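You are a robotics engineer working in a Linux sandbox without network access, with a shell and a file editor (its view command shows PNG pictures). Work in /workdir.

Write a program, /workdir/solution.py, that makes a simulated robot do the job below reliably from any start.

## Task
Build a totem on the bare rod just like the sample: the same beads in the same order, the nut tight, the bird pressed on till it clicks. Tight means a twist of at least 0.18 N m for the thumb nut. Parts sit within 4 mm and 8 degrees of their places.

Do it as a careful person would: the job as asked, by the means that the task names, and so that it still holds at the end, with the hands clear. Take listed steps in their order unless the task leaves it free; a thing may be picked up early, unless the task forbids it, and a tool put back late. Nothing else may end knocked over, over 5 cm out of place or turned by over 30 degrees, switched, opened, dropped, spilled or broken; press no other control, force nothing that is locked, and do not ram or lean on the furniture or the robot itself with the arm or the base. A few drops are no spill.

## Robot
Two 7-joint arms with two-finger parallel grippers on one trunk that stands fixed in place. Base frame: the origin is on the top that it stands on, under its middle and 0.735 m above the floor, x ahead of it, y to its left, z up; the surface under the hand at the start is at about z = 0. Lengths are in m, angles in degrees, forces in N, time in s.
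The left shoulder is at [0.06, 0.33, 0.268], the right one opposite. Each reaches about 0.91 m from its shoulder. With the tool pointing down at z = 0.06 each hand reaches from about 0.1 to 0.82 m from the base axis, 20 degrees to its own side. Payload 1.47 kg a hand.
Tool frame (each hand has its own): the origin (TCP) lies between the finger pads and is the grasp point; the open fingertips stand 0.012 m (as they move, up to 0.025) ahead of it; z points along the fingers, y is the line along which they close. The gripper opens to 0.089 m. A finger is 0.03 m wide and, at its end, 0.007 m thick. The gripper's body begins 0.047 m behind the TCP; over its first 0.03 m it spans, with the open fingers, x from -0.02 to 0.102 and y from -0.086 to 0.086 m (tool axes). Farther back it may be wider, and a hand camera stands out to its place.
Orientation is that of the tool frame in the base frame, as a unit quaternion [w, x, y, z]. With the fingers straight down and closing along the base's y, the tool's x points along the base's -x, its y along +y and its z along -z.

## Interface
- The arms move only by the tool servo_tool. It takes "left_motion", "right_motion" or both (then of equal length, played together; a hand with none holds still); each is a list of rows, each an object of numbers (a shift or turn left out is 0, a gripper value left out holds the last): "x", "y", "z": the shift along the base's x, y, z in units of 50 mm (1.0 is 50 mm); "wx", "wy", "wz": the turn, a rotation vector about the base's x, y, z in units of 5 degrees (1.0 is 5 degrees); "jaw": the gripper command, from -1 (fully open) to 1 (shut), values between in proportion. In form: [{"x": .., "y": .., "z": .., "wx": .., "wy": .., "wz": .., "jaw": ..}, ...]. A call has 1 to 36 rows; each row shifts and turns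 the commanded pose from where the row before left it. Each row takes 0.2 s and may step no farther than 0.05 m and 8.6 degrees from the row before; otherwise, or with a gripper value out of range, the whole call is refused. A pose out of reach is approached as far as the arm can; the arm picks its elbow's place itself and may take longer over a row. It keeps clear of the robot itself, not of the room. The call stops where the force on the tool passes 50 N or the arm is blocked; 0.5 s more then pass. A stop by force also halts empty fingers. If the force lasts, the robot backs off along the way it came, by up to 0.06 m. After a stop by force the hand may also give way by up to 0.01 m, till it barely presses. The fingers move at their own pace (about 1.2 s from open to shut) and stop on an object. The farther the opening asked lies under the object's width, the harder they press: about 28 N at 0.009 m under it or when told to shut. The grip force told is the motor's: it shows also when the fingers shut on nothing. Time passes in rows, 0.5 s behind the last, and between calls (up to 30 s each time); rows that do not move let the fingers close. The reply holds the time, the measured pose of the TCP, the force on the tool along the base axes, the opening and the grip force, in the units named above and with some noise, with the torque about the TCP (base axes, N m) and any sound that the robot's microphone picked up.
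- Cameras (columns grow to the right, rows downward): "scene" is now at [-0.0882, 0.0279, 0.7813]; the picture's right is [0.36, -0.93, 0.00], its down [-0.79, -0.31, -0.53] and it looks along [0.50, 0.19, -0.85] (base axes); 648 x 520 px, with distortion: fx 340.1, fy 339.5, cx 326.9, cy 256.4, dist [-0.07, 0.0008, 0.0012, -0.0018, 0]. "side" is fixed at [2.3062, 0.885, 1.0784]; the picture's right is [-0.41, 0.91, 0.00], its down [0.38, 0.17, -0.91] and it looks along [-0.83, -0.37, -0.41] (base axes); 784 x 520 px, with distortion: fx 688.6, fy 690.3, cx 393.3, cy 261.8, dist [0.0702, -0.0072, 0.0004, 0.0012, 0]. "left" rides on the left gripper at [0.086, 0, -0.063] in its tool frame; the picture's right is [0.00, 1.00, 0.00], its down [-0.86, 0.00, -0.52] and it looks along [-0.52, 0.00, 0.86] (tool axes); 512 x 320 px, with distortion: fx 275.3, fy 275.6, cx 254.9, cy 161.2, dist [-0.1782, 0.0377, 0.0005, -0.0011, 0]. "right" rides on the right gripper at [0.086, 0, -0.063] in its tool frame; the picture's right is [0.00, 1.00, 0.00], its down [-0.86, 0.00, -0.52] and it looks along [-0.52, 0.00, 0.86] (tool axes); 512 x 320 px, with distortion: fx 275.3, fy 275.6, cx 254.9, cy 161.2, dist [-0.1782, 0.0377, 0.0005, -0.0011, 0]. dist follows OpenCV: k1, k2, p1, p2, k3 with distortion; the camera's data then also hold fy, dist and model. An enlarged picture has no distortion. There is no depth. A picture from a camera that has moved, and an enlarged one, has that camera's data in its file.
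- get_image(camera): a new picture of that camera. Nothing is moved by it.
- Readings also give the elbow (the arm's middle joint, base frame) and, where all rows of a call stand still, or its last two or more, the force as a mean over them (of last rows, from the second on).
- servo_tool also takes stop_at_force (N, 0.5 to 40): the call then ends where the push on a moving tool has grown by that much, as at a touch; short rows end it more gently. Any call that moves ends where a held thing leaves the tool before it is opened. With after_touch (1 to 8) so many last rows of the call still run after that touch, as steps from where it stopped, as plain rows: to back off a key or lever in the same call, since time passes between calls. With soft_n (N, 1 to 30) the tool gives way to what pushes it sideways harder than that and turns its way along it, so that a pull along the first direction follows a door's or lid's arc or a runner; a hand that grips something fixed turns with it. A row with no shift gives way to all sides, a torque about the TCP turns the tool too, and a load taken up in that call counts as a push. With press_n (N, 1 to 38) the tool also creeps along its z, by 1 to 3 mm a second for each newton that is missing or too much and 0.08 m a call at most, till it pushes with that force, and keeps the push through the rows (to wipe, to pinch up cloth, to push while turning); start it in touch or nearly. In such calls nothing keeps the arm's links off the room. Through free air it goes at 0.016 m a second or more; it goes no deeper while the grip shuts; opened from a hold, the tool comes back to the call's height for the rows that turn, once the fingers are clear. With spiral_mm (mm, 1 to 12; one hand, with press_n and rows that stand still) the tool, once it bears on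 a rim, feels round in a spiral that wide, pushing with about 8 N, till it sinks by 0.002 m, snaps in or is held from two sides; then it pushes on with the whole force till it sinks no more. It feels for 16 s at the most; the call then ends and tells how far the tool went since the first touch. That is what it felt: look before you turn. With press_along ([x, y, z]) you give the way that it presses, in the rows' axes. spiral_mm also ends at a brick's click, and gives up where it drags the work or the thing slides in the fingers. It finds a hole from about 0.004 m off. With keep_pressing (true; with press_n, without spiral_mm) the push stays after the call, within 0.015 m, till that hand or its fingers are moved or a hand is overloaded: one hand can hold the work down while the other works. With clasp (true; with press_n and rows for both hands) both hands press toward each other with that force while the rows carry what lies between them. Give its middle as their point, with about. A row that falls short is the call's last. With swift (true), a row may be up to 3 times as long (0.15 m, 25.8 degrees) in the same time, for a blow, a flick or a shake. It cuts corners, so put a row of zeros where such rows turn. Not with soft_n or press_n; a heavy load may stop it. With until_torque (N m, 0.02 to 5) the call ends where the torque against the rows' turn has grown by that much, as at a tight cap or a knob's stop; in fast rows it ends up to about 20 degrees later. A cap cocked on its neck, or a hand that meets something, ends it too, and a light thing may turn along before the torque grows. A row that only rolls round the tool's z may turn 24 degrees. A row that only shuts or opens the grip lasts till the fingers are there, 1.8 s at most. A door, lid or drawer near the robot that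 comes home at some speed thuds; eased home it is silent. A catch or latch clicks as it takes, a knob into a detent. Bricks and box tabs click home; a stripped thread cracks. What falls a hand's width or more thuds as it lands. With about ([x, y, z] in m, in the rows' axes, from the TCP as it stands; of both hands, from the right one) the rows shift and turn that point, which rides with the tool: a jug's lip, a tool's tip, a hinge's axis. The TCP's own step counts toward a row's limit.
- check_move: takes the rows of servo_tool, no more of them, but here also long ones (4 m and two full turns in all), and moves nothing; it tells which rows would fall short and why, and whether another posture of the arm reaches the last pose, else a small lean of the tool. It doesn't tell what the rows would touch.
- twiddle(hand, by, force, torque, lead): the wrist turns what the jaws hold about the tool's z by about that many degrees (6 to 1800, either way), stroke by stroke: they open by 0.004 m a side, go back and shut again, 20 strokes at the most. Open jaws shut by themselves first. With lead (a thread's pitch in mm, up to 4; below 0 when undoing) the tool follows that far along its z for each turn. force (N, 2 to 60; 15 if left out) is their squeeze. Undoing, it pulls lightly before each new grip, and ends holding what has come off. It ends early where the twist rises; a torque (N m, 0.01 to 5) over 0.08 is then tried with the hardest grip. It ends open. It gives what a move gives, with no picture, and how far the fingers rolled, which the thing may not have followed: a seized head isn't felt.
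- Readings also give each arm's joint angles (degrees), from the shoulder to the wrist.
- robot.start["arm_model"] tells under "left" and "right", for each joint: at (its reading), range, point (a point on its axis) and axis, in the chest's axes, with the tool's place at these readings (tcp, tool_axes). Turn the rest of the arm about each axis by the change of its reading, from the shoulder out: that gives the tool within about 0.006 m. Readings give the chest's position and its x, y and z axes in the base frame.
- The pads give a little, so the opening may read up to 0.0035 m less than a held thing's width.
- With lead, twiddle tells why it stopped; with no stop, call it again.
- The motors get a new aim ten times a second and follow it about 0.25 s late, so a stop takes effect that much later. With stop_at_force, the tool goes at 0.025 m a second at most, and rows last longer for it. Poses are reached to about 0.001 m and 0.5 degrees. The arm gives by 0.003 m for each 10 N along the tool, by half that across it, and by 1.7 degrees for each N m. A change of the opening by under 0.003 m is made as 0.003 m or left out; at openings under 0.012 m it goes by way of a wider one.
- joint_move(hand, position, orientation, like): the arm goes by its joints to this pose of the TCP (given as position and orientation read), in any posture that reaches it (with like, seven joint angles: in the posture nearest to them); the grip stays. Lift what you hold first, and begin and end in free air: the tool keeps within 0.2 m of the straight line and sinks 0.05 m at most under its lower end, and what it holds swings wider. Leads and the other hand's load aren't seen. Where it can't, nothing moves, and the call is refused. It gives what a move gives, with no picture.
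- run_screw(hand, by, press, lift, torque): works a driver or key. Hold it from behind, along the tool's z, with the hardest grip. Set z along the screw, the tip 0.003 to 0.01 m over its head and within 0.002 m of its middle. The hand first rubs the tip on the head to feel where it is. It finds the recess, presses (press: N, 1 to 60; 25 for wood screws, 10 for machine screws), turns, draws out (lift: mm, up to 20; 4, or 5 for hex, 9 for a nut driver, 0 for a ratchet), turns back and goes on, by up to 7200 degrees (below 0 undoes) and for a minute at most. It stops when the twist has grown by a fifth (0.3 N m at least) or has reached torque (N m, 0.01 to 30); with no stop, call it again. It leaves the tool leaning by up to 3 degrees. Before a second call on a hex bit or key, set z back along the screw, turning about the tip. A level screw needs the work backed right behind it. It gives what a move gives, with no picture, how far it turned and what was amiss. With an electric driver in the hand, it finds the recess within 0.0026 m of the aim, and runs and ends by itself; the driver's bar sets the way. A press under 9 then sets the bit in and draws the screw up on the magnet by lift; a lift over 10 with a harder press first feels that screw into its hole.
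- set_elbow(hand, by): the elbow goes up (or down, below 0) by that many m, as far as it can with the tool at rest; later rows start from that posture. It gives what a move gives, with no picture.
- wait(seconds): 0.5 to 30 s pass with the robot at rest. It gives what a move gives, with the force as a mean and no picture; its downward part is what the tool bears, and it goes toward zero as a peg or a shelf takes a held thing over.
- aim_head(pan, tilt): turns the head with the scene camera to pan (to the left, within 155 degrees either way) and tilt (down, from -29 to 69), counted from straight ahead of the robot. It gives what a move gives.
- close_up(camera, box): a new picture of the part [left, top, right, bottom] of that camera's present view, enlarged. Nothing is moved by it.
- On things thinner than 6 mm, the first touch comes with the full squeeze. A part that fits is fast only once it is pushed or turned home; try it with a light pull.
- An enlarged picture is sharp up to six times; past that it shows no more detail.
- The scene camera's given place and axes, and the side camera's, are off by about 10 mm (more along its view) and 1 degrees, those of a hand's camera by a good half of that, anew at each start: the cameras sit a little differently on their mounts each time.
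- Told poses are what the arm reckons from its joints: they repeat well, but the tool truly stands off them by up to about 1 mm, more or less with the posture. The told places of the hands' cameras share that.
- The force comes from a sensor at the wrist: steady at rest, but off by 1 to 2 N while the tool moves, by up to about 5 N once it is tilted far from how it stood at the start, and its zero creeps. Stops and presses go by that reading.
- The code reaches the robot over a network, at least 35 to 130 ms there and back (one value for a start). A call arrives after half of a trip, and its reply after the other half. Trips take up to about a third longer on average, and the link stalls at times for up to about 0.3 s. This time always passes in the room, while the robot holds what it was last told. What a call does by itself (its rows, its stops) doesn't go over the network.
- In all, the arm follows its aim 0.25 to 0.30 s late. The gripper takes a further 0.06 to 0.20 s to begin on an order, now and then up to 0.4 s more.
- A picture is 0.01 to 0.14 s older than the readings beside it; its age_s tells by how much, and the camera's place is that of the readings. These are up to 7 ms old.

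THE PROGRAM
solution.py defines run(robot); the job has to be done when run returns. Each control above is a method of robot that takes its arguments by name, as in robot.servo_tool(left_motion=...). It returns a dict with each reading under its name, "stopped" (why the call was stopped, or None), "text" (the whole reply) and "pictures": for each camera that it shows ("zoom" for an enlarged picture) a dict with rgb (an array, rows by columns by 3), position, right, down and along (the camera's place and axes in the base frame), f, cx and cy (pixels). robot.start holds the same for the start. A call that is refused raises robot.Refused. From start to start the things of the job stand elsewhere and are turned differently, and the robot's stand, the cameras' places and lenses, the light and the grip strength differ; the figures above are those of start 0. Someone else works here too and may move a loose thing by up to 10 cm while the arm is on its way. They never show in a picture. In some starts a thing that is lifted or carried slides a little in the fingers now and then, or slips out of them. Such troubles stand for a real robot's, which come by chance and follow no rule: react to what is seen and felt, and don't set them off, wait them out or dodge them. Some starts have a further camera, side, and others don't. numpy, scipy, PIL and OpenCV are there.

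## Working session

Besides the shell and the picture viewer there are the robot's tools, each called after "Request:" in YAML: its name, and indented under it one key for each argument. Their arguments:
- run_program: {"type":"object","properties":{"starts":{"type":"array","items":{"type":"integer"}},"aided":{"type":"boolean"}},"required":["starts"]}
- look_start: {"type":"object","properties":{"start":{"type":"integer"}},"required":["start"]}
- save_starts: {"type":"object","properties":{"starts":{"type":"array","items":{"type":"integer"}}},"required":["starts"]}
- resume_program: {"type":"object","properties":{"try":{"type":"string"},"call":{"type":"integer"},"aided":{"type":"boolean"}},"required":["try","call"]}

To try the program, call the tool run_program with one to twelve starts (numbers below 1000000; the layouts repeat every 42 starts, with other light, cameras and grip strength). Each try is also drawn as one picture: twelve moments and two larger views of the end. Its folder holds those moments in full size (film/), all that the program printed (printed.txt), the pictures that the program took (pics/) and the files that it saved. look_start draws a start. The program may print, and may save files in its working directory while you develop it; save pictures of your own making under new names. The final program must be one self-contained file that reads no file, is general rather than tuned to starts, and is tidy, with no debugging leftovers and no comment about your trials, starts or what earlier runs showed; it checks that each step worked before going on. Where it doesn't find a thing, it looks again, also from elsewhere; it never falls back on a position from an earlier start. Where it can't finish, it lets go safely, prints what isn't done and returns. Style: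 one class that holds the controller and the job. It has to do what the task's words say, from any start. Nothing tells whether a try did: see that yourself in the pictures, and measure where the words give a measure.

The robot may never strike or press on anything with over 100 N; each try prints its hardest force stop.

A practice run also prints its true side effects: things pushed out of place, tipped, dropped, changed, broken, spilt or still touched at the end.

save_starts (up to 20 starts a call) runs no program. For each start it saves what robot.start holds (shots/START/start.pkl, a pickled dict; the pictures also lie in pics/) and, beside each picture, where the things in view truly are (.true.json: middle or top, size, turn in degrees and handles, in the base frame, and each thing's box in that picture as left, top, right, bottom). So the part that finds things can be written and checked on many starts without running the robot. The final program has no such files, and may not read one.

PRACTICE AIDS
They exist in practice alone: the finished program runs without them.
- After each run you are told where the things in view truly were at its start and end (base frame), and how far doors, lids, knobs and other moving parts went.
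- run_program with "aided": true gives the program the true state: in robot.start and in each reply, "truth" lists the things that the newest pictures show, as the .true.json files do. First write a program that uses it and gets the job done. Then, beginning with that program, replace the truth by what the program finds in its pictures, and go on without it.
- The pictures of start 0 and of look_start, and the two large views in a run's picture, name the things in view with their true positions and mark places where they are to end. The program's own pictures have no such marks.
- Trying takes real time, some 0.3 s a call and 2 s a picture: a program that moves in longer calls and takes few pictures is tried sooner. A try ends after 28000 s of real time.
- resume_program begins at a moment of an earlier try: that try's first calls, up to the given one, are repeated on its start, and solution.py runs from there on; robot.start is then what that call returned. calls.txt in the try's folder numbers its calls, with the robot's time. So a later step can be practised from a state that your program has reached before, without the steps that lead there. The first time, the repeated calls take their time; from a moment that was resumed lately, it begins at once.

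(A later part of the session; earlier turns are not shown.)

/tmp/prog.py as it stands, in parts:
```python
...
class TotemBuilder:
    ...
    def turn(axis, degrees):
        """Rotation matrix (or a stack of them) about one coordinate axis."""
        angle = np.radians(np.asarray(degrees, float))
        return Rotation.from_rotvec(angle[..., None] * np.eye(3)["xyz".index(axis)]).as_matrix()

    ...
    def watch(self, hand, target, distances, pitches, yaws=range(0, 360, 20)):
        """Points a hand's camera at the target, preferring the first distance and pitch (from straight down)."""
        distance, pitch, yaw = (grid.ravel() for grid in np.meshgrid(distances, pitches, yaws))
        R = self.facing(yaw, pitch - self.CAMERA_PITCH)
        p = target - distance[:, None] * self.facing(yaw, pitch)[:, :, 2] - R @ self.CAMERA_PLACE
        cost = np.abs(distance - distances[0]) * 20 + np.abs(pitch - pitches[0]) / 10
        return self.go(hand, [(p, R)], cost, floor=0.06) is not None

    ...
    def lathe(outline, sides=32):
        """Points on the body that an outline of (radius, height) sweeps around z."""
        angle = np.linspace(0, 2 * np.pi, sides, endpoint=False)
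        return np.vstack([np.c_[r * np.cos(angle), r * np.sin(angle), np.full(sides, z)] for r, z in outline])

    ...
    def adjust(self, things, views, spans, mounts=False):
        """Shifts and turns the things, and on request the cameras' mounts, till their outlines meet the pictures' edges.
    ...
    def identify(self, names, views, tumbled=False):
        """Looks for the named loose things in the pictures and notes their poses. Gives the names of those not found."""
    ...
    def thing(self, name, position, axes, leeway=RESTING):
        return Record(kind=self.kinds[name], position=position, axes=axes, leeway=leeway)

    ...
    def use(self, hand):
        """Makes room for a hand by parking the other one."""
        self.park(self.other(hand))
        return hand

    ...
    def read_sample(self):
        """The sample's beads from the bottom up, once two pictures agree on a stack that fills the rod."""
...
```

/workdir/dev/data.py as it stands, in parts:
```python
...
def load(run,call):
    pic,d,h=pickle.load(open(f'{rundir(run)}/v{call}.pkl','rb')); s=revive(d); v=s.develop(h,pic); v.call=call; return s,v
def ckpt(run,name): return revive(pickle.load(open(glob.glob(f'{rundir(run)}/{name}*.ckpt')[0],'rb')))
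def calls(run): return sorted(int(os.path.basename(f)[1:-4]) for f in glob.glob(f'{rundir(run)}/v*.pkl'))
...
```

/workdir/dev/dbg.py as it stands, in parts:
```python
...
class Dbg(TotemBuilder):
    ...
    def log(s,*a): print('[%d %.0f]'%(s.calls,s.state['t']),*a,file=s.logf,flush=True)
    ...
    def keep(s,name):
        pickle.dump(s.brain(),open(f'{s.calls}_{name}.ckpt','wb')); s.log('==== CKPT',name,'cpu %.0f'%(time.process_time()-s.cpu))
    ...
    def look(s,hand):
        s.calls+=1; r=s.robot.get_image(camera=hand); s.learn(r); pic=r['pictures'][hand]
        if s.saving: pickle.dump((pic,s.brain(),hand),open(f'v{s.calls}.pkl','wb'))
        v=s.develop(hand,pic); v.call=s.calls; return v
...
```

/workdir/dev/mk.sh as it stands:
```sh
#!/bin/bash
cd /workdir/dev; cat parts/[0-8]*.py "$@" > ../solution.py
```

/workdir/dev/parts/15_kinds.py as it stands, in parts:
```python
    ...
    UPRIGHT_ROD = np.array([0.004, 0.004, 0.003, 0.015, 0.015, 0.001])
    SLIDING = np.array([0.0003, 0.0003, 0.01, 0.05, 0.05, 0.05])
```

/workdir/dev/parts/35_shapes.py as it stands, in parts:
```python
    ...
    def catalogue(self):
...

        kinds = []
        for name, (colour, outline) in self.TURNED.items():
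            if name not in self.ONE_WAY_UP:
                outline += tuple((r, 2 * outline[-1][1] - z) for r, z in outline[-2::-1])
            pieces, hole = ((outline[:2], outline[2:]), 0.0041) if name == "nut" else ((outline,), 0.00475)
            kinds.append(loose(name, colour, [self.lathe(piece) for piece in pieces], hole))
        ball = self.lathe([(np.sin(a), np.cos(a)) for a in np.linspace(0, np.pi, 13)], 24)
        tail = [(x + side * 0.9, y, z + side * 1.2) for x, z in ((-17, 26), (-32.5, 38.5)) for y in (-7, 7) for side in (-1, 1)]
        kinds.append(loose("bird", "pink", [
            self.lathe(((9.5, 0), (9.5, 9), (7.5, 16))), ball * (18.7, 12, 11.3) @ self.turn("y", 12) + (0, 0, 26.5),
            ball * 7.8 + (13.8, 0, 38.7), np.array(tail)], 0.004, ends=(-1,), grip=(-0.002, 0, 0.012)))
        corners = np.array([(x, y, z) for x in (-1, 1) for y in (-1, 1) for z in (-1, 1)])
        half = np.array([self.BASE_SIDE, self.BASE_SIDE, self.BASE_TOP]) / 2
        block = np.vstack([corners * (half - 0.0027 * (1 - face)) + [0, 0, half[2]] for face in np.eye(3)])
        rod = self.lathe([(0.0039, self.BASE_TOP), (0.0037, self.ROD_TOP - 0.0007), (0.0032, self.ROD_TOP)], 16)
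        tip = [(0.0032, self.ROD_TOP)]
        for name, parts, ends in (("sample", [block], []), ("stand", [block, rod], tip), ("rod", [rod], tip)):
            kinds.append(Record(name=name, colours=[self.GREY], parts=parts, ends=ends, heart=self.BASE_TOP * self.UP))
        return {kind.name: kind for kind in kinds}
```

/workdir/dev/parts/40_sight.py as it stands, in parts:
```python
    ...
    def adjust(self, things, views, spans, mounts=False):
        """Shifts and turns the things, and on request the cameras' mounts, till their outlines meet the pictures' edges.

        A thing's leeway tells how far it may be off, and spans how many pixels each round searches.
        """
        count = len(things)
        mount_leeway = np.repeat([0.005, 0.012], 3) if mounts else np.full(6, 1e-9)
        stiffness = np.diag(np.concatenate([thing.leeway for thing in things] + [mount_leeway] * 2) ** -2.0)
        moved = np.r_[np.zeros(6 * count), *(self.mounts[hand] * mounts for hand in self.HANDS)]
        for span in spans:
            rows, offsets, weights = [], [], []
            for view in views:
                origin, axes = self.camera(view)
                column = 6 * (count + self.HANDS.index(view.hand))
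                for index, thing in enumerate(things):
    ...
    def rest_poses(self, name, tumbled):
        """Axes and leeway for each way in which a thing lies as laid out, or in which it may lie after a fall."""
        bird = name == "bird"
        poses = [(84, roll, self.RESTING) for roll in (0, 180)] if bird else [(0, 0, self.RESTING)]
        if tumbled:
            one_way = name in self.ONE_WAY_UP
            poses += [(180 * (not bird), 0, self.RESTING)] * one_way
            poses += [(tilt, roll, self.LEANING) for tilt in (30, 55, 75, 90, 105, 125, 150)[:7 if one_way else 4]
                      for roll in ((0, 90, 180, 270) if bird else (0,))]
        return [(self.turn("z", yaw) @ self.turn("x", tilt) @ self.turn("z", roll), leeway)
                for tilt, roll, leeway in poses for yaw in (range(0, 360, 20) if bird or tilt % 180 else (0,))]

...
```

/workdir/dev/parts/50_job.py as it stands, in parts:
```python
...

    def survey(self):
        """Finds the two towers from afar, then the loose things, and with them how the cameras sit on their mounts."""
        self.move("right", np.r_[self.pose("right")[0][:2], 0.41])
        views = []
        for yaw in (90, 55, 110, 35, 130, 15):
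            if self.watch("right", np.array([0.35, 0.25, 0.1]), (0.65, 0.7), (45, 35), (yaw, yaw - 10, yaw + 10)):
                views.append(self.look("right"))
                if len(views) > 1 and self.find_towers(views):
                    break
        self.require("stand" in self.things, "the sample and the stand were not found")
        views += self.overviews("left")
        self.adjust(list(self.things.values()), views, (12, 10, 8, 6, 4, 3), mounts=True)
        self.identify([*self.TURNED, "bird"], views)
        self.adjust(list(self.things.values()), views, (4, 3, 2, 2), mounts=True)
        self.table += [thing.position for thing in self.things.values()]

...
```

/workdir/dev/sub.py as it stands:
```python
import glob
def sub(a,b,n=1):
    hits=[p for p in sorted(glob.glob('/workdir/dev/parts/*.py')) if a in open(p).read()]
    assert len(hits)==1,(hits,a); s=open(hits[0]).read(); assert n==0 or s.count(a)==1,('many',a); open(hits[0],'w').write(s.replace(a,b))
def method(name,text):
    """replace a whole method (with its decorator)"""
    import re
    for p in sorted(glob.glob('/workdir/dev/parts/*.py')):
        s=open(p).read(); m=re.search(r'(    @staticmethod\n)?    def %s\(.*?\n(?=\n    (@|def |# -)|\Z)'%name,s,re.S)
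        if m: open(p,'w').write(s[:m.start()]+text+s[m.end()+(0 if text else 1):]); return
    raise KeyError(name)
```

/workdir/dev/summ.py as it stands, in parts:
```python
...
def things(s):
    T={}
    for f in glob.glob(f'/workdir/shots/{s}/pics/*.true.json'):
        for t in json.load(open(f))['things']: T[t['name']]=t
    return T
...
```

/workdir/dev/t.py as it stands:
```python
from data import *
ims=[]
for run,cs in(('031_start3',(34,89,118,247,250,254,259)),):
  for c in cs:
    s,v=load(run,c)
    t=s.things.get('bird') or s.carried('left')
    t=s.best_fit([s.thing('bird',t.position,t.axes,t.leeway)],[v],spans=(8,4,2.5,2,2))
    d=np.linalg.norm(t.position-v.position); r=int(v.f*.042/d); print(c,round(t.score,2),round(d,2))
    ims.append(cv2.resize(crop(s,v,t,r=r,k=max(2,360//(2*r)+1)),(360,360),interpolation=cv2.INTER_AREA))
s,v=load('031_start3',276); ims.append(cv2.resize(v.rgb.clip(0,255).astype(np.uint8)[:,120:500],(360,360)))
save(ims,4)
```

View /tmp/m.png

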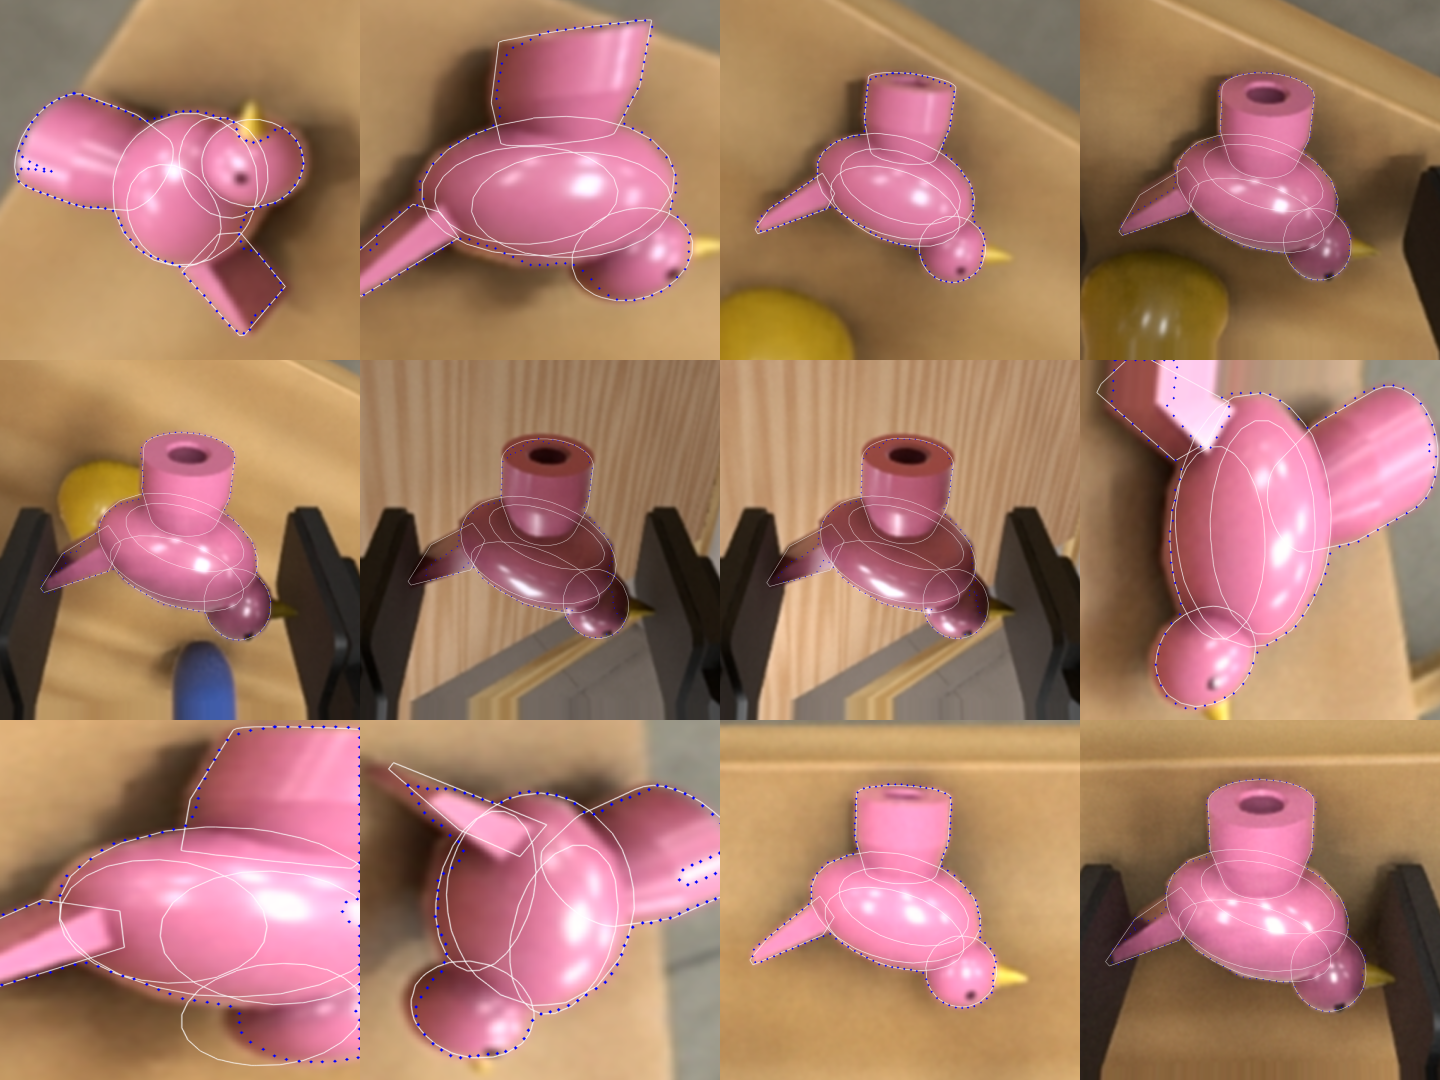

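```bash
cd /workdir/dev; cat > e.py <<'E'
from sub import *
sub('''        tail = [(x + side * 0.9, y, z + side * 1.2) for x, z in ((-17, 26), (-32.5, 38.5)) for y in (-7, 7) for side in (-1, 1)]
        kinds.append(loose("bird", "pink", [
            self.lathe(((9.5, 0), (9.5, 9), (7.5, 16))), ball * (18.7, 12, 11.3) @ self.turn("y", 12) + (0, 0, 26.5),
            ball * 7.8 + (13.8, 0, 38.7), np.array(tail)], 0.004, ends=(-1,), grip=(-0.002, 0, 0.012)))
''','''        tail = np.array([(-19.6, 5.6, 26.3), (-16.2, 5.6, 31.3), (-33, 7, 38.5), (-32.2, 7, 39.7)])
        kinds.append(loose("bird", "pink", [
            self.lathe(((10, 0), (10, 9.8), (7.8, 17))), ball * (19.8, 11.8, 12) @ self.turn("y", 9.6) + (-0.9, 0, 25.3),
            ball * 8.2 + (15, 0, 39.5), np.vstack([tail, tail * (1, -1, 1)])], 0.004, ends=(-1,), grip=(-0.002, 0, 0.012)))
''')
sub("poses = [(84, roll, self.RESTING) for roll in (0, 180)] if bird","poses = [(83, roll, self.RESTING) for roll in (8.5, 171.5)] if bird")
sub("mount_leeway = np.repeat([0.005, 0.012], 3) if mounts else np.full(6, 1e-9)","mount_leeway = self.MOUNTED if mounts else np.full(6, 1e-9)")
sub('''    SLIDING = np''','''    MOUNTED = np.array([0.001, 0.001, 0.002, 0.0017, 0.0017, 0.0017])
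    SLIDING = np''')
sub('''        self.adjust(list(self.things.values()), views, (4, 3, 2, 2), mounts=True)
        self.table +=''','''        self.adjust(list(self.things.values()), views, (4, 3), mounts=True)
        views += self.close_views("left")
        self.adjust(list(self.things.values()), views, (10, 8, 6, 4, 3, 2, 2), mounts=True)
        self.identify([name for name in (*self.TURNED, "bird") if name not in self.things], views)
        self.table +=''')
sub('''    def survey(self):''','''    def close_views(self, hand):
        """Pictures from close over the loose things, from three sides."""
        loose = np.array([thing.position for name, thing in self.things.items() if name in self.TURNED])
        crowding = np.exp(-(np.linalg.norm(loose - loose[:, None], axis=2) / 0.12) ** 2).sum(axis=1)
        for first in (0, 120, 240):
            if any(self.watch(self.use(hand), place, (0.18, 0.22), (31, 21, 41), range(first, first + 80, 20))
                   for place in loose[np.argsort(-crowding)]):
                yield self.look(hand)

    def survey(self):''')
E
python3 e.py; python3 t.py 2>&1 | tail -12; cat > r_sv.py <<'E'
def run(robot):
    b=Dbg(robot); b.survey(); b.keep('end')
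    b.log('read',b.read_sample())
E
./mk.sh dbg.py r_sv.py
```

```text
34 0.51 0.23
89 0.57 0.2
118 0.33 0.35
247 0.68 0.17
250 0.56 0.11
254 0.8 0.1
259 0.64 0.1
```

Request:
run_program:
  starts: [0,1,5,15,17,24,28,29,30,31,33,40]
  aided: true

```text
start 0: the program ran to its end; ended at 67 s after 39 calls; force stops 0; side effects: none; picture: runs/032_start0/film.png
truly, at the start (base frame, m): totem stand middle [0.339, 0.158, 0.144], turned -91.0 degrees; ball bead middle [0.47, 0.013, 0.02], turned 29.0 degrees; saucer bead middle [0.477, 0.2, 0.009], turned 7.0 degrees; melon bead middle [0.387, 0.281, 0.018], turned 13.0 degrees; drum bead middle [0.248, -0.004, 0.015], turned -17.0 degrees; diamond bead middle [0.472, 0.111, 0.015], turned -104.0 degrees; bell bead middle [0.552, 0.381, 0.017], turned 34.0 degrees; berry bead middle [0.381, 0.002, 0.014], turned -138.0 degrees; thumb nut middle [0.226, 0.185, 0.007], turned -20.0 degrees; bird finial middle [0.576, 0.155, 0.012], turned 113.0 degrees; barrel bead middle [0.47, -0.06, 0.023], turned 90.0 degrees; cone bead middle [0.56, 0.04, 0.016], turned 90.0 degrees; sample totem middle [0.105, 0.196, 0.163], turned 91.0 degrees
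truly, at the end (base frame, m): totem stand middle [0.339, 0.158, 0.144], turned -91.0 degrees; ball bead middle [0.47, 0.013, 0.02], turned 29.0 degrees; saucer bead middle [0.477, 0.2, 0.009], turned 7.0 degrees; melon bead middle [0.387, 0.281, 0.018], turned 13.0 degrees; drum bead middle [0.248, -0.004, 0.015], turned -17.0 degrees; diamond bead middle [0.472, 0.111, 0.015], turned -104.0 degrees; bell bead middle [0.552, 0.381, 0.017], turned 34.0 degrees; berry bead middle [0.381, 0.002, 0.014], turned -138.0 degrees; thumb nut middle [0.226, 0.185, 0.007], turned -20.0 degrees; bird finial middle [0.576, 0.155, 0.012], turned 113.0 degrees; sample totem middle [0.105, 0.196, 0.163], turned 91.0 degrees; barrel bead middle [0.47, -0.06, 0.023], turned 90.0 degrees

start 1: the program ran to its end; ended at 86 s after 44 calls; force stops 0; side effects: none; picture: runs/032_start1/film.png
truly, at the start (base frame, m): totem stand middle [0.334, 0.337, 0.144], turned 99.0 degrees; ball bead middle [0.47, 0.385, 0.02], turned 126.0 degrees; saucer bead middle [0.377, 0.473, 0.009], turned 20.0 degrees; melon bead middle [0.509, 0.498, 0.018], turned -72.0 degrees; drum bead middle [0.186, 0.327, 0.015], turned -78.0 degrees; diamond bead middle [0.291, 0.175, 0.015], turned 96.0 degrees; bell bead middle [0.489, 0.577, 0.017], turned 14.0 degrees; berry bead middle [0.252, 0.481, 0.014], turned 25.0 degrees; thumb nut middle [0.444, 0.173, 0.007], turned 83.0 degrees; bird finial middle [0.176, 0.477, 0.012], turned 98.0 degrees; sample totem middle [0.048, 0.491, 0.163], turned 125.0 degrees
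truly, at the end (base frame, m): totem stand middle [0.334, 0.337, 0.144], turned 99.0 degrees; ball bead middle [0.47, 0.385, 0.02], turned 126.0 degrees; saucer bead middle [0.377, 0.473, 0.009], turned 20.0 degrees; melon bead middle [0.509, 0.498, 0.018], turned -72.0 degrees; diamond bead middle [0.291, 0.175, 0.015], turned 96.0 degrees; bell bead middle [0.489, 0.577, 0.017], turned 14.0 degrees; berry bead middle [0.252, 0.481, 0.014], turned 25.0 degrees; thumb nut middle [0.444, 0.173, 0.007], turned 83.0 degrees; bird finial middle [0.176, 0.477, 0.012], turned 98.0 degrees; sample totem middle [0.048, 0.491, 0.163], turned 125.0 degrees

start 5: the program ran to its end; ended at 67 s after 38 calls; force stops 0; side effects: none; picture: runs/032_start5/film.png
truly, at the start (base frame, m): totem stand middle [0.462, 0.167, 0.144], turned 48.0 degrees; ball bead middle [0.664, 0.057, 0.02], turned -71.0 degrees; saucer bead middle [0.308, 0.221, 0.009], turned 130.0 degrees; melon bead middle [0.563, 0.06, 0.018], turned -45.0 degrees; drum bead middle [0.388, -0.089, 0.015], turned -112.0 degrees; diamond bead middle [0.209, 0.042, 0.015], turned 52.0 degrees; bell bead middle [0.629, 0.205, 0.017], turned -11.0 degrees; berry bead middle [0.427, 0.317, 0.014], turned 78.0 degrees; thumb nut middle [0.387, -0.196, 0.007], turned -30.0 degrees; bird finial middle [0.766, 0.176, 0.012], turned -79.0 degrees; sample totem middle [0.37, 0.445, 0.163], turned 33.0 degrees; barrel bead middle [0.361, -0.021, 0.023], turned 45.0 degrees; cone bead middle [0.495, -0.014, 0.016], turned 45.0 degrees
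truly, at the end (base frame, m): totem stand middle [0.462, 0.167, 0.144], turned 48.0 degrees; ball bead middle [0.664, 0.057, 0.02], turned -71.0 degrees; saucer bead middle [0.308, 0.221, 0.009], turned 130.0 degrees; melon bead middle [0.563, 0.06, 0.018], turned -45.0 degrees; drum bead middle [0.388, -0.089, 0.015], turned -112.0 degrees; diamond bead middle [0.209, 0.042, 0.015], turned 52.0 degrees; bell bead middle [0.629, 0.205, 0.017], turned -11.0 degrees; berry bead middle [0.427, 0.317, 0.014], turned 78.0 degrees; thumb nut middle [0.387, -0.196, 0.007], turned -30.0 degrees; bird finial middle [0.766, 0.176, 0.012], turned -79.0 degrees; sample totem middle [0.37, 0.445, 0.163], turned 33.0 degrees; barrel bead middle [0.361, -0.021, 0.023], turned 45.0 degrees; cone bead middle [0.495, -0.014, 0.016], turned 45.0 degrees

start 15: the program ran to its end; ended at 61 s after 38 calls; force stops 0; side effects: none; picture: runs/032_start15/film.png
truly, at the start (base frame, m): totem stand middle [0.445, 0.262, 0.144], turned 138.0 degrees; ball bead middle [0.596, 0.09, 0.02], turned -126.0 degrees; saucer bead middle [0.631, 0.363, 0.009], turned -138.0 degrees; melon bead middle [0.79, 0.302, 0.018], turned -45.0 degrees; drum bead middle [0.351, 0.059, 0.015], turned 107.0 degrees; diamond bead middle [0.506, 0.124, 0.015], turned 67.0 degrees; bell bead middle [0.702, 0.199, 0.017], turned 78.0 degrees; berry bead middle [0.503, 0.363, 0.014], turned 80.0 degrees; thumb nut middle [0.408, 0.136, 0.007], turned 0.0 degrees; bird finial middle [0.768, 0.135, 0.013], turned -147.0 degrees; sample totem middle [0.323, 0.418, 0.163], turned 77.0 degrees; barrel bead middle [0.396, 0.014, 0.023], turned 45.0 degrees; cone bead middle [0.53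, 0.021, 0.016], turned 45.0 degrees
truly, at the end (base frame, m): totem stand middle [0.445, 0.262, 0.144], turned 138.0 degrees; ball bead middle [0.596, 0.09, 0.02], turned -126.0 degrees; saucer bead middle [0.631, 0.363, 0.009], turned -138.0 degrees; melon bead middle [0.79, 0.302, 0.018], turned -45.0 degrees; drum bead middle [0.351, 0.059, 0.015], turned 107.0 degrees; diamond bead middle [0.506, 0.124, 0.015], turned 67.0 degrees; bell bead middle [0.702, 0.199, 0.017], turned 78.0 degrees; berry bead middle [0.503, 0.363, 0.014], turned 80.0 degrees; thumb nut middle [0.408, 0.136, 0.007], turned 0.0 degrees; bird finial middle [0.768, 0.135, 0.013], turned -147.0 degrees; barrel bead middle [0.396, 0.014, 0.023], turned 45.0 degrees; sample totem middle [0.323, 0.418, 0.163], turned 77.0 degrees; cone bead middle [0.53, 0.021, 0.016], turned 45.0 degrees

start 17: the program ran to its end; ended at 68 s after 40 calls; force stops 0; side effects: none; picture: runs/032_start17/film.png
truly, at the start (base frame, m): totem stand middle [0.339, 0.075, 0.144], turned -94.0 degrees; ball bead middle [0.56, -0.05, 0.02], turned 34.0 degrees; saucer bead middle [0.468, 0.342, 0.009], turned -106.0 degrees; melon bead middle [0.373, 0.351, 0.018], turned -166.0 degrees; drum bead middle [0.483, 0.075, 0.015], turned -53.0 degrees; diamond bead middle [0.526, -0.149, 0.015], turned -164.0 degrees; bell bead middle [0.549, 0.247, 0.017], turned -178.0 degrees; berry bead middle [0.38, -0.064, 0.014], turned -56.0 degrees; thumb nut middle [0.456, 0.246, 0.007], turned 4.0 degrees; bird finial middle [0.562, 0.169, 0.012], turned -30.0 degrees; barrel bead middle [0.47, -0.06, 0.023], turned 90.0 degrees; cone bead middle [0.56, 0.04, 0.016], turned 90.0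 degrees; sample totem middle [0.162, 0.187, 0.163], turned 111.0 degrees
truly, at the end (base frame, m): totem stand middle [0.339, 0.075, 0.144], turned -94.0 degrees; ball bead middle [0.56, -0.05, 0.02], turned 34.0 degrees; saucer bead middle [0.468, 0.342, 0.009], turned -106.0 degrees; melon bead middle [0.373, 0.351, 0.018], turned -166.0 degrees; drum bead middle [0.483, 0.075, 0.015], turned -53.0 degrees; diamond bead middle [0.526, -0.149, 0.015], turned -164.0 degrees; bell bead middle [0.549, 0.247, 0.017], turned -178.0 degrees; berry bead middle [0.38, -0.064, 0.014], turned -56.0 degrees; thumb nut middle [0.456, 0.246, 0.007], turned 4.0 degrees; bird finial middle [0.562, 0.169, 0.012], turned -30.0 degrees; sample totem middle [0.162, 0.187, 0.163], turned 111.0 degrees; barrel bead middle [0.47, -0.06, 0.023], turned 90.0 degrees

start 24: the program ran to its end; ended at 74 s after 40 calls; force stops 0; side effects: none; picture: runs/032_start24/film.png
truly, at the start (base frame, m): totem stand middle [0.308, 0.144, 0.144], turned -111.0 degrees; ball bead middle [0.475, -0.166, 0.02], turned -146.0 degrees; saucer bead middle [0.458, 0.303, 0.009], turned 94.0 degrees; melon bead middle [0.465, 0.028, 0.018], turned 111.0 degrees; drum bead middle [0.259, -0.034, 0.015], turned 34.0 degrees; diamond bead middle [0.449, 0.166, 0.015], turned 134.0 degrees; bell bead middle [0.586, 0.379, 0.017], turned -123.0 degrees; berry bead middle [0.277, 0.285, 0.014], turned -29.0 degrees; thumb nut middle [0.534, 0.181, 0.007], turned 156.0 degrees; bird finial middle [0.595, -0.037, 0.012], turned 101.0 degrees; barrel bead middle [0.47, -0.06, 0.023], turned 90.0 degrees; cone bead middle [0.56, 0.04, 0.016], turned 90.0 degrees; sample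 totem middle [0.1, 0.171, 0.163], turned 114.0 degrees
truly, at the end (base frame, m): totem stand middle [0.308, 0.144, 0.144], turned -111.0 degrees; ball bead middle [0.475, -0.166, 0.02], turned -146.0 degrees; saucer bead middle [0.458, 0.303, 0.009], turned 94.0 degrees; melon bead middle [0.465, 0.028, 0.018], turned 111.0 degrees; drum bead middle [0.259, -0.034, 0.015], turned 34.0 degrees; diamond bead middle [0.449, 0.166, 0.015], turned 134.0 degrees; bell bead middle [0.586, 0.379, 0.017], turned -123.0 degrees; berry bead middle [0.277, 0.285, 0.014], turned -29.0 degrees; thumb nut middle [0.534, 0.181, 0.007], turned 156.0 degrees; bird finial middle [0.595, -0.037, 0.012], turned 101.0 degrees; sample totem middle [0.1, 0.171, 0.163], turned 114.0 degrees

start 28: the program ran to its end; ended at 64 s after 38 calls; force stops 0; side effects: none; picture: runs/032_start28/film.png
truly, at the start (base frame, m): totem stand middle [0.47, 0.272, 0.144], turned 50.0 degrees; ball bead middle [0.534, 0.074, 0.02], turned 56.0 degrees; saucer bead middle [0.424, 0.087, 0.009], turned 143.0 degrees; melon bead middle [0.567, 0.421, 0.018], turned -108.0 degrees; drum bead middle [0.348, 0.116, 0.015], turned -58.0 degrees; diamond bead middle [0.271, -0.072, 0.015], turned 137.0 degrees; bell bead middle [0.663, 0.161, 0.017], turned -93.0 degrees; berry bead middle [0.332, 0.197, 0.014], turned -51.0 degrees; thumb nut middle [0.632, 0.053, 0.007], turned 138.0 degrees; bird finial middle [0.583, 0.212, 0.012], turned -33.0 degrees; sample totem middle [0.342, 0.409, 0.163], turned 69.0 degrees; cone bead middle [0.495, -0.014, 0.016], turned 45.0 degrees; barrel bead middle [0.361, -0.021, 0.023], turned 45.0 degrees
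truly, at the end (base frame, m): totem stand middle [0.47, 0.272, 0.144], turned 50.0 degrees; ball bead middle [0.534, 0.074, 0.02], turned 56.0 degrees; saucer bead middle [0.424, 0.087, 0.009], turned 143.0 degrees; melon bead middle [0.567, 0.421, 0.018], turned -108.0 degrees; drum bead middle [0.348, 0.116, 0.015], turned -58.0 degrees; diamond bead middle [0.271, -0.072, 0.015], turned 137.0 degrees; bell bead middle [0.663, 0.161, 0.017], turned -93.0 degrees; berry bead middle [0.332, 0.197, 0.014], turned -51.0 degrees; thumb nut middle [0.632, 0.053, 0.007], turned 138.0 degrees; bird finial middle [0.583, 0.212, 0.012], turned -33.0 degrees; sample totem middle [0.342, 0.409, 0.163], turned 69.0 degrees; barrel bead middle [0.361, -0.021, 0.023], turned 45.0 degrees; cone bead middle [0.495, -0.014, 0.016], turned 45.0 degrees

start 29: the program ran to its end; ended at 69 s after 41 calls; force stops 0; side effects: none; picture: runs/032_start29/film.png
truly, at the start (base frame, m): totem stand middle [0.421, 0.144, 0.144], turned 99.0 degrees; ball bead middle [0.366, 0.011, 0.02], turned -142.0 degrees; saucer bead middle [0.275, 0.084, 0.009], turned 178.0 degrees; melon bead middle [0.26, 0.164, 0.018], turned 114.0 degrees; drum bead middle [0.454, -0.19, 0.015], turned -166.0 degrees; diamond bead middle [0.538, 0.148, 0.015], turned 90.0 degrees; bell bead middle [0.323, 0.409, 0.017], turned -11.0 degrees; berry bead middle [0.405, 0.317, 0.014], turned -53.0 degrees; thumb nut middle [0.285, -0.143, 0.007], turned 109.0 degrees; bird finial middle [0.533, 0.285, 0.012], turned -41.0 degrees; barrel bead middle [0.47, -0.06, 0.023], turned 90.0 degrees; cone bead middle [0.56, 0.04, 0.016], turned 90.0 degrees; sample totem middle [0.126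, 0.167, 0.163], turned 117.0 degrees
truly, at the end (base frame, m): totem stand middle [0.421, 0.144, 0.144], turned 99.0 degrees; ball bead middle [0.366, 0.011, 0.02], turned -142.0 degrees; saucer bead middle [0.275, 0.084, 0.009], turned 178.0 degrees; melon bead middle [0.26, 0.164, 0.018], turned 114.0 degrees; drum bead middle [0.454, -0.19, 0.015], turned -166.0 degrees; diamond bead middle [0.538, 0.148, 0.015], turned 90.0 degrees; bell bead middle [0.323, 0.409, 0.017], turned -11.0 degrees; berry bead middle [0.405, 0.317, 0.014], turned -53.0 degrees; thumb nut middle [0.285, -0.143, 0.007], turned 109.0 degrees; bird finial middle [0.533, 0.285, 0.012], turned -41.0 degrees; sample totem middle [0.126, 0.167, 0.163], turned 117.0 degrees; barrel bead middle [0.47, -0.06, 0.023], turned 90.0 degrees

start 30: the program ran to its end; ended at 60 s after 39 calls; force stops 0; side effects: none; picture: runs/032_start30/film.png
truly, at the start (base frame, m): totem stand middle [0.477, 0.156, 0.144], turned 42.0 degrees; ball bead middle [0.639, 0.199, 0.02], turned -114.0 degrees; saucer bead middle [0.668, 0.302, 0.009], turned 41.0 degrees; melon bead middle [0.466, 0.342, 0.018], turned -114.0 degrees; drum bead middle [0.332, 0.071, 0.015], turned -14.0 degrees; diamond bead middle [0.388, 0.259, 0.015], turned 163.0 degrees; bell bead middle [0.755, 0.268, 0.017], turned 163.0 degrees; berry bead middle [0.557, 0.286, 0.014], turned 40.0 degrees; thumb nut middle [0.625, 0.074, 0.007], turned 14.0 degrees; bird finial middle [0.434, 0.027, 0.012], turned -58.0 degrees; sample totem middle [0.344, 0.432, 0.163], turned 62.0 degrees; cone bead middle [0.495, -0.014, 0.016], turned 45.0 degrees; barrel bead middle [0.361, -0.021, 0.023],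 turned 45.0 degrees
truly, at the end (base frame, m): totem stand middle [0.477, 0.156, 0.144], turned 42.0 degrees; ball bead middle [0.639, 0.199, 0.02], turned -114.0 degrees; saucer bead middle [0.668, 0.302, 0.009], turned 41.0 degrees; melon bead middle [0.466, 0.342, 0.018], turned -114.0 degrees; drum bead middle [0.332, 0.071, 0.015], turned -14.0 degrees; diamond bead middle [0.388, 0.259, 0.015], turned 163.0 degrees; berry bead middle [0.557, 0.286, 0.014], turned 40.0 degrees; thumb nut middle [0.625, 0.074, 0.007], turned 14.0 degrees; bird finial middle [0.434, 0.027, 0.012], turned -58.0 degrees; sample totem middle [0.344, 0.432, 0.163], turned 62.0 degrees; barrel bead middle [0.361, -0.021, 0.023], turned 45.0 degrees; cone bead middle [0.495, -0.014, 0.016], turned 45.0 degrees

start 31: the program ran to its end; ended at 69 s after 40 calls; force stops 0; side effects: none; picture: runs/032_start31/film.png
truly, at the start (base frame, m): totem stand middle [0.468, 0.266, 0.144], turned 37.0 degrees; ball bead middle [0.426, -0.125, 0.02], turned -167.0 degrees; saucer bead middle [0.599, 0.397, 0.009], turned -150.0 degrees; melon bead middle [0.683, 0.186, 0.018], turned 176.0 degrees; drum bead middle [0.344, 0.08, 0.015], turned -34.0 degrees; diamond bead middle [0.295, 0.309, 0.015], turned 169.0 degrees; bell bead middle [0.81, 0.272, 0.017], turned -41.0 degrees; berry bead middle [0.683, 0.32, 0.014], turned -106.0 degrees; thumb nut middle [0.299, -0.03, 0.007], turned -83.0 degrees; bird finial middle [0.63, 0.045, 0.012], turned 116.0 degrees; sample totem middle [0.345, 0.452, 0.163], turned 53.0 degrees; barrel bead middle [0.396, 0.014, 0.023], turned 45.0 degrees; cone bead middle [0.53, 0.021, 0.016], turned 45.0 degrees
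truly, at the end (base frame, m): totem stand middle [0.468, 0.266, 0.144], turned 37.0 degrees; ball bead middle [0.426, -0.125, 0.02], turned -167.0 degrees; saucer bead middle [0.599, 0.397, 0.009], turned -150.0 degrees; melon bead middle [0.683, 0.186, 0.018], turned 176.0 degrees; drum bead middle [0.344, 0.08, 0.015], turned -34.0 degrees; diamond bead middle [0.295, 0.309, 0.015], turned 169.0 degrees; bell bead middle [0.81, 0.272, 0.017], turned -41.0 degrees; berry bead middle [0.683, 0.32, 0.014], turned -106.0 degrees; thumb nut middle [0.299, -0.03, 0.007], turned -83.0 degrees; bird finial middle [0.63, 0.045, 0.012], turned 116.0 degrees; sample totem middle [0.345, 0.452, 0.163], turned 53.0 degrees; barrel bead middle [0.396, 0.014, 0.023], turned 45.0 degrees; cone bead middle [0.53, 0.021, 0.016], turned 45.0 degrees

start 33: the program ran to its end; ended at 66 s after 39 calls; force stops 0; side effects: none; picture: runs/032_start33/film.png
truly, at the start (base frame, m): totem stand middle [0.411, 0.187, 0.144], turned -81.0 degrees; ball bead middle [0.576, -0.044, 0.02], turned -62.0 degrees; saucer bead middle [0.436, 0.319, 0.009], turned -18.0 degrees; melon bead middle [0.311, 0.334, 0.018], turned -76.0 degrees; drum bead middle [0.497, -0.187, 0.015], turned 111.0 degrees; diamond bead middle [0.436, 0.01, 0.015], turned -69.0 degrees; bell bead middle [0.58, 0.381, 0.017], turned -115.0 degrees; berry bead middle [0.343, 0.064, 0.014], turned 93.0 degrees; thumb nut middle [0.305, 0.158, 0.007], turned -86.0 degrees; bird finial middle [0.592, 0.247, 0.012], turned 15.0 degrees; barrel bead middle [0.47, -0.06, 0.023], turned 90.0 degrees; cone bead middle [0.56, 0.04, 0.016], turned 90.0 degrees; sample totem middle [0.18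, 0.188, 0.163], turned 116.0 degrees
truly, at the end (base frame, m): totem stand middle [0.411, 0.187, 0.144], turned -81.0 degrees; ball bead middle [0.576, -0.044, 0.02], turned -62.0 degrees; saucer bead middle [0.436, 0.319, 0.009], turned -18.0 degrees; melon bead middle [0.311, 0.334, 0.018], turned -76.0 degrees; drum bead middle [0.497, -0.187, 0.015], turned 111.0 degrees; diamond bead middle [0.436, 0.01, 0.015], turned -69.0 degrees; bell bead middle [0.58, 0.381, 0.017], turned -115.0 degrees; berry bead middle [0.343, 0.064, 0.014], turned 93.0 degrees; thumb nut middle [0.305, 0.158, 0.007], turned -86.0 degrees; bird finial middle [0.592, 0.247, 0.012], turned 15.0 degrees; sample totem middle [0.18, 0.188, 0.163], turned 116.0 degrees; barrel bead middle [0.47, -0.06, 0.023], turned 90.0 degrees; cone bead middle [0.56, 0.04, 0.016], turned 90.0 degrees

start 40: the program ran to its end; ended at 69 s after 41 calls; force stops 0; side effects: none; picture: runs/032_start40/film.png
truly, at the start (base frame, m): totem stand middle [0.504, 0.158, 0.144], turned 40.0 degrees; ball bead middle [0.384, -0.19, 0.02], turned -23.0 degrees; saucer bead middle [0.627, 0.221, 0.009], turned 46.0 degrees; melon bead middle [0.434, 0.069, 0.018], turned -36.0 degrees; drum bead middle [0.371, 0.132, 0.015], turned -117.0 degrees; diamond bead middle [0.591, 0.362, 0.015], turned 126.0 degrees; bell bead middle [0.688, 0.287, 0.017], turned 107.0 degrees; berry bead middle [0.568, 0.266, 0.014], turned 13.0 degrees; thumb nut middle [0.357, 0.273, 0.007], turned 47.0 degrees; bird finial middle [0.622, 0.083, 0.012], turned -67.0 degrees; cone bead middle [0.495, -0.014, 0.016], turned 45.0 degrees; barrel bead middle [0.361, -0.021, 0.023], turned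 45.0 degrees; sample totem middle [0.397, 0.442, 0.163], turned 15.0 degrees
truly, at the end (base frame, m): totem stand middle [0.504, 0.158, 0.144], turned 40.0 degrees; ball bead middle [0.384, -0.19, 0.02], turned -23.0 degrees; saucer bead middle [0.627, 0.221, 0.009], turned 46.0 degrees; melon bead middle [0.434, 0.069, 0.018], turned -36.0 degrees; drum bead middle [0.371, 0.132, 0.015], turned -117.0 degrees; diamond bead middle [0.591, 0.362, 0.015], turned 126.0 degrees; bell bead middle [0.688, 0.287, 0.017], turned 107.0 degrees; berry bead middle [0.568, 0.266, 0.014], turned 13.0 degrees; thumb nut middle [0.357, 0.273, 0.007], turned 47.0 degrees; bird finial middle [0.622, 0.083, 0.012], turned -67.0 degrees; sample totem middle [0.397, 0.442, 0.163], turned 15.0 degrees; barrel bead middle [0.361, -0.021, 0.023], turned 45.0 degrees; cone bead middle [0.495, -0.014, 0.016], turned 45.0 degrees
```

```bash
cd /workdir/runs; for d in 032_*; do echo $d $(grep survey $d/log.txt | cut -c1-300 | sed 's/array//g') $(tail -1 $d/log.txt | tr -d "',"| cut -c1-70); done; cd ../dev; cat > t.py <<'E'
from data import *
ref=pickle.load(open('mounts.pkl','rb'))
for st in (0,5,31):
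    s=ckpt(f'032_start{st}','*_end'); print(st,s.mounts['left'][:3]*1000,np.degrees(s.mounts['left'][3:]).round(2),'ref',ref[st]['left'][:3]*1000,np.degrees(ref[st]['left'][3:]).round(2))
E
python3 t.py
```

```text
032_start0 [33 57] survey samp 0.63/3 stan 0.69/2 bell 0.69/2 diam 0.62/1 bird 0.60/2 sauc 0.58/1 melo 0.58/2 nut 0.55/2 drum 0.48/2 cone 0.46/1 ball 0.71/1 berr 0.70/1 barr 0.59/2 MISSING set() [([ 4.6, 5.5, 11.1]), ([-1.2, -1.8, -9.2])] [39 67] read [ball saucer melon drum diamond bell berry]
032_start1 [33 62] survey samp 0.52/2 stan 0.60/1 drum 0.82/2 diam 0.82/1 barr 0.78/1 ball 0.74/1 sauc 0.71/2 berr 0.69/1 cone 0.66/1 bell 0.64/1 melo 0.62/2 bird 0.59/2 nut 0.58/1 MISSING set() [([ 4.4, 0.5, -2.5]), ([0.1, 2.4, 7.4])] [44 86] read [ball saucer melon drum diamond bell berry]
032_start15 [33 52] survey samp 0.46/1 stan 0.46/1 diam 0.74/1 drum 0.69/1 berr 0.68/1 sauc 0.65/1 barr 0.64/1 nut 0.61/0 bell 0.58/2 cone 0.57/1 melo 0.57/1 ball 0.57/1 bird 0.51/3 MISSING set() [([-0.2, -4. , 10.3]), ([ 6.5, -3.2, 3. ])] [38 60] read [ball saucer melon drum diamond bell berry]
032_start17 [34 59] survey samp 0.56/1 stan 0.66/1 sauc 0.79/0 bell 0.78/0 berr 0.75/1 melo 0.75/1 cone 0.74/1 ball 0.73/0 drum 0.73/1 diam 0.72/0 barr 0.67/0 nut 0.63/0 bird 0.61/1 MISSING set() [([-0.1, 4.1, -1.2]), ([-2.3, -0.9, 3.2])] [40 68] read [ball saucer melon drum diamond bell berry]
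032_start24 [34 55] survey samp 0.52/0 stan 0.64/1 berr 0.72/1 diam 0.65/1 sauc 0.63/1 drum 0.63/1 melo 0.57/1 nut 0.47/1 barr 0.46/1 bell 0.67/1 cone 0.60/1 bird 0.50/1 ball 0.47/1 MISSING set() [([-1.4, -2.4, -2.2]), ([1.6, 0. , 2.9])] [40 74] read [ball saucer melon drum diamond bell berry]
032_start28 [33 56] survey samp 0.62/1 stan 0.51/2 bell 0.76/1 berr 0.75/1 sauc 0.71/2 melo 0.70/2 drum 0.70/1 ball 0.66/2 bird 0.61/3 cone 0.55/2 barr 0.74/2 diam 0.68/1 nut 0.57/2 MISSING set() [([ 0.6, -1.6, 5.6]), ([ 1.7, 1.9, -10.4])] [38 64] read [ball saucer melon drum diamond bell berry]
032_start29 [36 60] survey samp 0.59/1 stan 0.67/2 melo 0.83/1 sauc 0.82/1 diam 0.80/2 ball 0.74/2 bell 0.72/2 barr 0.71/2 cone 0.68/2 bird 0.61/2 berr 0.61/1 drum 0.58/1 nut 0.47/3 MISSING set() [([-1.7, -0.6, 8.7]), ([-0.2, 0.5, 2.2])] [41 69] read [ball saucer melon drum diamond bell berry]
032_start30 [33 51] survey samp 0.68/1 stan 0.56/1 diam 0.86/1 drum 0.79/1 melo 0.77/1 barr 0.72/1 cone 0.71/1 bird 0.63/2 ball 0.56/0 bell 0.54/1 berr 0.52/0 nut 0.52/2 sauc 0.51/1 MISSING set() [([-7.8, 0.1, -9.1]), ([-0.3, -2. , 7.6])] [39 60] read [ball saucer melon drum diamond bell berry]
032_start31 [35 60] survey samp 0.49/2 stan 0.44/1 diam 0.82/1 sauc 0.76/1 melo 0.75/1 drum 0.74/1 barr 0.73/1 cone 0.71/1 nut 0.71/1 ball 0.69/1 bell 0.68/1 bird 0.59/2 berr 0.48/0 MISSING set() [([ -0.1, -0.2, -14.9]), ([ 7.3, -3.2, -5.2])] [40 68] read [ball saucer melon drum diamond bell berry]
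032_start33 [34 58] survey samp 0.47/1 stan 0.54/2 diam 0.83/2 melo 0.81/2 sauc 0.73/2 berr 0.73/2 barr 0.72/2 cone 0.68/1 ball 0.67/3 bell 0.66/3 nut 0.65/1 drum 0.63/3 bird 0.60/3 MISSING set() [([-3. , -3. , 0.9]), ([-0.4, 3.6, -3.8])] [39 66] read [ball saucer melon drum diamond bell berry]
032_start40 [36 61] survey samp 0.73/2 stan 0.63/1 drum 0.81/1 nut 0.80/2 melo 0.78/2 sauc 0.77/0 barr 0.75/1 bell 0.72/1 cone 0.68/1 berr 0.67/1 bird 0.65/0 ball 0.63/2 diam 0.61/1 MISSING set() [([ 1. , 0.4, -2.4]), ([ 0.6, -1.6, -3.8])] [41 69] read [ball saucer melon drum diamond bell berry]
032_start5 [33 57] survey samp 0.68/2 stan 0.68/2 sauc 0.72/2 diam 0.71/2 berr 0.69/1 ball 0.69/1 bell 0.64/1 barr 0.63/1 melo 0.61/1 cone 0.54/1 bird 0.53/3 drum 0.49/2 nut 0.53/3 MISSING set() [([ 4.2, -1.6, -3.4]), ([ 0.4, -1.3, 4.1])] [38 67] read [ball saucer melon drum diamond bell berry]
0 [ 4.6195  5.4828 11.0842] [-0.67  0.31 -0.49] ref [ 5.4378  5.5451 11.0803] [-0.71  0.22 -0.42]
5 [ 4.1797 -1.6222 -3.4449] [-0.74  0.04 -0.46] ref [ 5.3209 -3.3376 -3.5331] [-0.91 -0.14 -0.33]
31 [ -0.0583  -0.2335 -14.9178] [-0.3   0.02 -0.08] ref [  0.6258  -0.2973 -15.2288] [-0.32 -0.01 -0.21]
```

```bash
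cd /workdir/dev; cat > t.py <<'E'
from data import *
for d in sorted(glob.glob('/workdir/runs/032_*')):
    s=ckpt(d,'*_end'); last=int(os.path.basename(glob.glob(d+'/*_end.ckpt')[0]).split('_')[0])
    V=[load(d,c)[1] for c in calls(d) if c<=last]; T=dict(s.things)
    for n in T:
        if n not in('stand','sample'): del s.things[n]
    fits=[]; bf=s.best_fit
    s.best_fit=lambda *a,**k:(fits.append(bf(*a,**k)),fits[-1])[1]
    s.identify([*s.TURNED,'bird'],V)
    good={};cross=[];bad=[]
    for f in fits:
        near=[n for n,t in T.items() if np.linalg.norm((t.position-f.position)[:2])<.02]
        if near==[f.kind.name]: good[f.kind.name]=max(good.get(f.kind.name,0),f.score)
        else: (cross if near else bad).append((round(f.score,2).item(),f.kind.name,*near))
    print(d[-7:],len(V),'low',sorted((round(v,2).item(),n) for n,v in good.items())[:3],'cross',sorted(cross)[::-1][:2],'bad',sorted(bad)[::-1][:2])
E
python3 t.py
```

```text
_start0 9 low [(0.31, 'bird'), (0.33, 'nut'), (0.59, 'barrel')] cross [(0.18, 'saucer', 'cone'), (0.17, 'saucer', 'cone')] bad [(0.37, 'bird'), (0.12, 'bell')]
_start1 9 low [(0.6, 'bird'), (0.65, 'berry'), (0.66, 'saucer')] cross [(0.18, 'saucer', 'cone'), (0.14, 'cone', 'saucer')] bad [(0.13, 'bird'), (0.12, 'drum')]
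start15 9 low [(0.49, 'bird'), (0.58, 'berry'), (0.72, 'saucer')] cross [(0.13, 'cone', 'saucer'), (0.12, 'cone', 'saucer')] bad [(0.22, 'bird'), (0.09, 'melon')]
start17 9 low [(0.6, 'bird'), (0.64, 'nut'), (0.71, 'cone')] cross [(0.18, 'barrel', 'diamond'), (0.17, 'nut', 'saucer')] bad [(0.25, 'bird'), (0.14, 'bird')]
start24 9 low [(0.47, 'ball'), (0.5, 'bird'), (0.6, 'cone')] cross [(0.13, 'saucer', 'cone'), (0.13, 'saucer', 'cone')] bad [(0.26, 'bird'), (0.22, 'bird')]
start28 9 low [(0.57, 'nut'), (0.62, 'bird'), (0.68, 'diamond')] cross [(0.14, 'saucer', 'cone'), (0.13, 'barrel', 'diamond')] bad [(0.29, 'bird'), (0.27, 'bird')]
start29 9 low [(0.47, 'nut'), (0.6, 'drum'), (0.61, 'bird')] cross [(0.2, 'saucer', 'cone'), (0.2, 'saucer', 'cone')] bad [(0.28, 'bird'), (0.24, 'bird')]
start30 9 low [(0.6, 'nut'), (0.64, 'bird'), (0.7, 'berry')] cross [(0.16, 'saucer', 'cone'), (0.12, 'nut', 'cone')] bad [(0.29, 'bird'), (0.28, 'bird')]
start31 9 low [(0.44, 'bird'), (0.48, 'berry'), (0.67, 'bell')] cross [(0.15, 'barrel', 'diamond'), (0.14, 'saucer', 'cone')] bad [(0.18, 'drum'), (0.14, 'bird')]
start33 9 low [(0.14, 'drum'), (0.64, 'nut'), (0.66, 'bird')] cross [(0.17, 'nut', 'saucer'), (0.16, 'cone', 'saucer')] bad [(0.28, 'bird'), (0.17, 'bird')]
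start40 9 low [(0.58, 'bird'), (0.69, 'diamond'), (0.74, 'cone')] cross [(0.16, 'nut', 'cone'), (0.15, 'saucer', 'cone')] bad [(0.15, 'bird'), (0.07, 'melon')]
_start5 9 low [(0.53, 'nut'), (0.61, 'berry'), (0.63, 'bird')] cross [(0.16, 'saucer', 'cone'), (0.16, 'saucer', 'cone')] bad [(0.28, 'bird'), (0.21, 'bird')]
```

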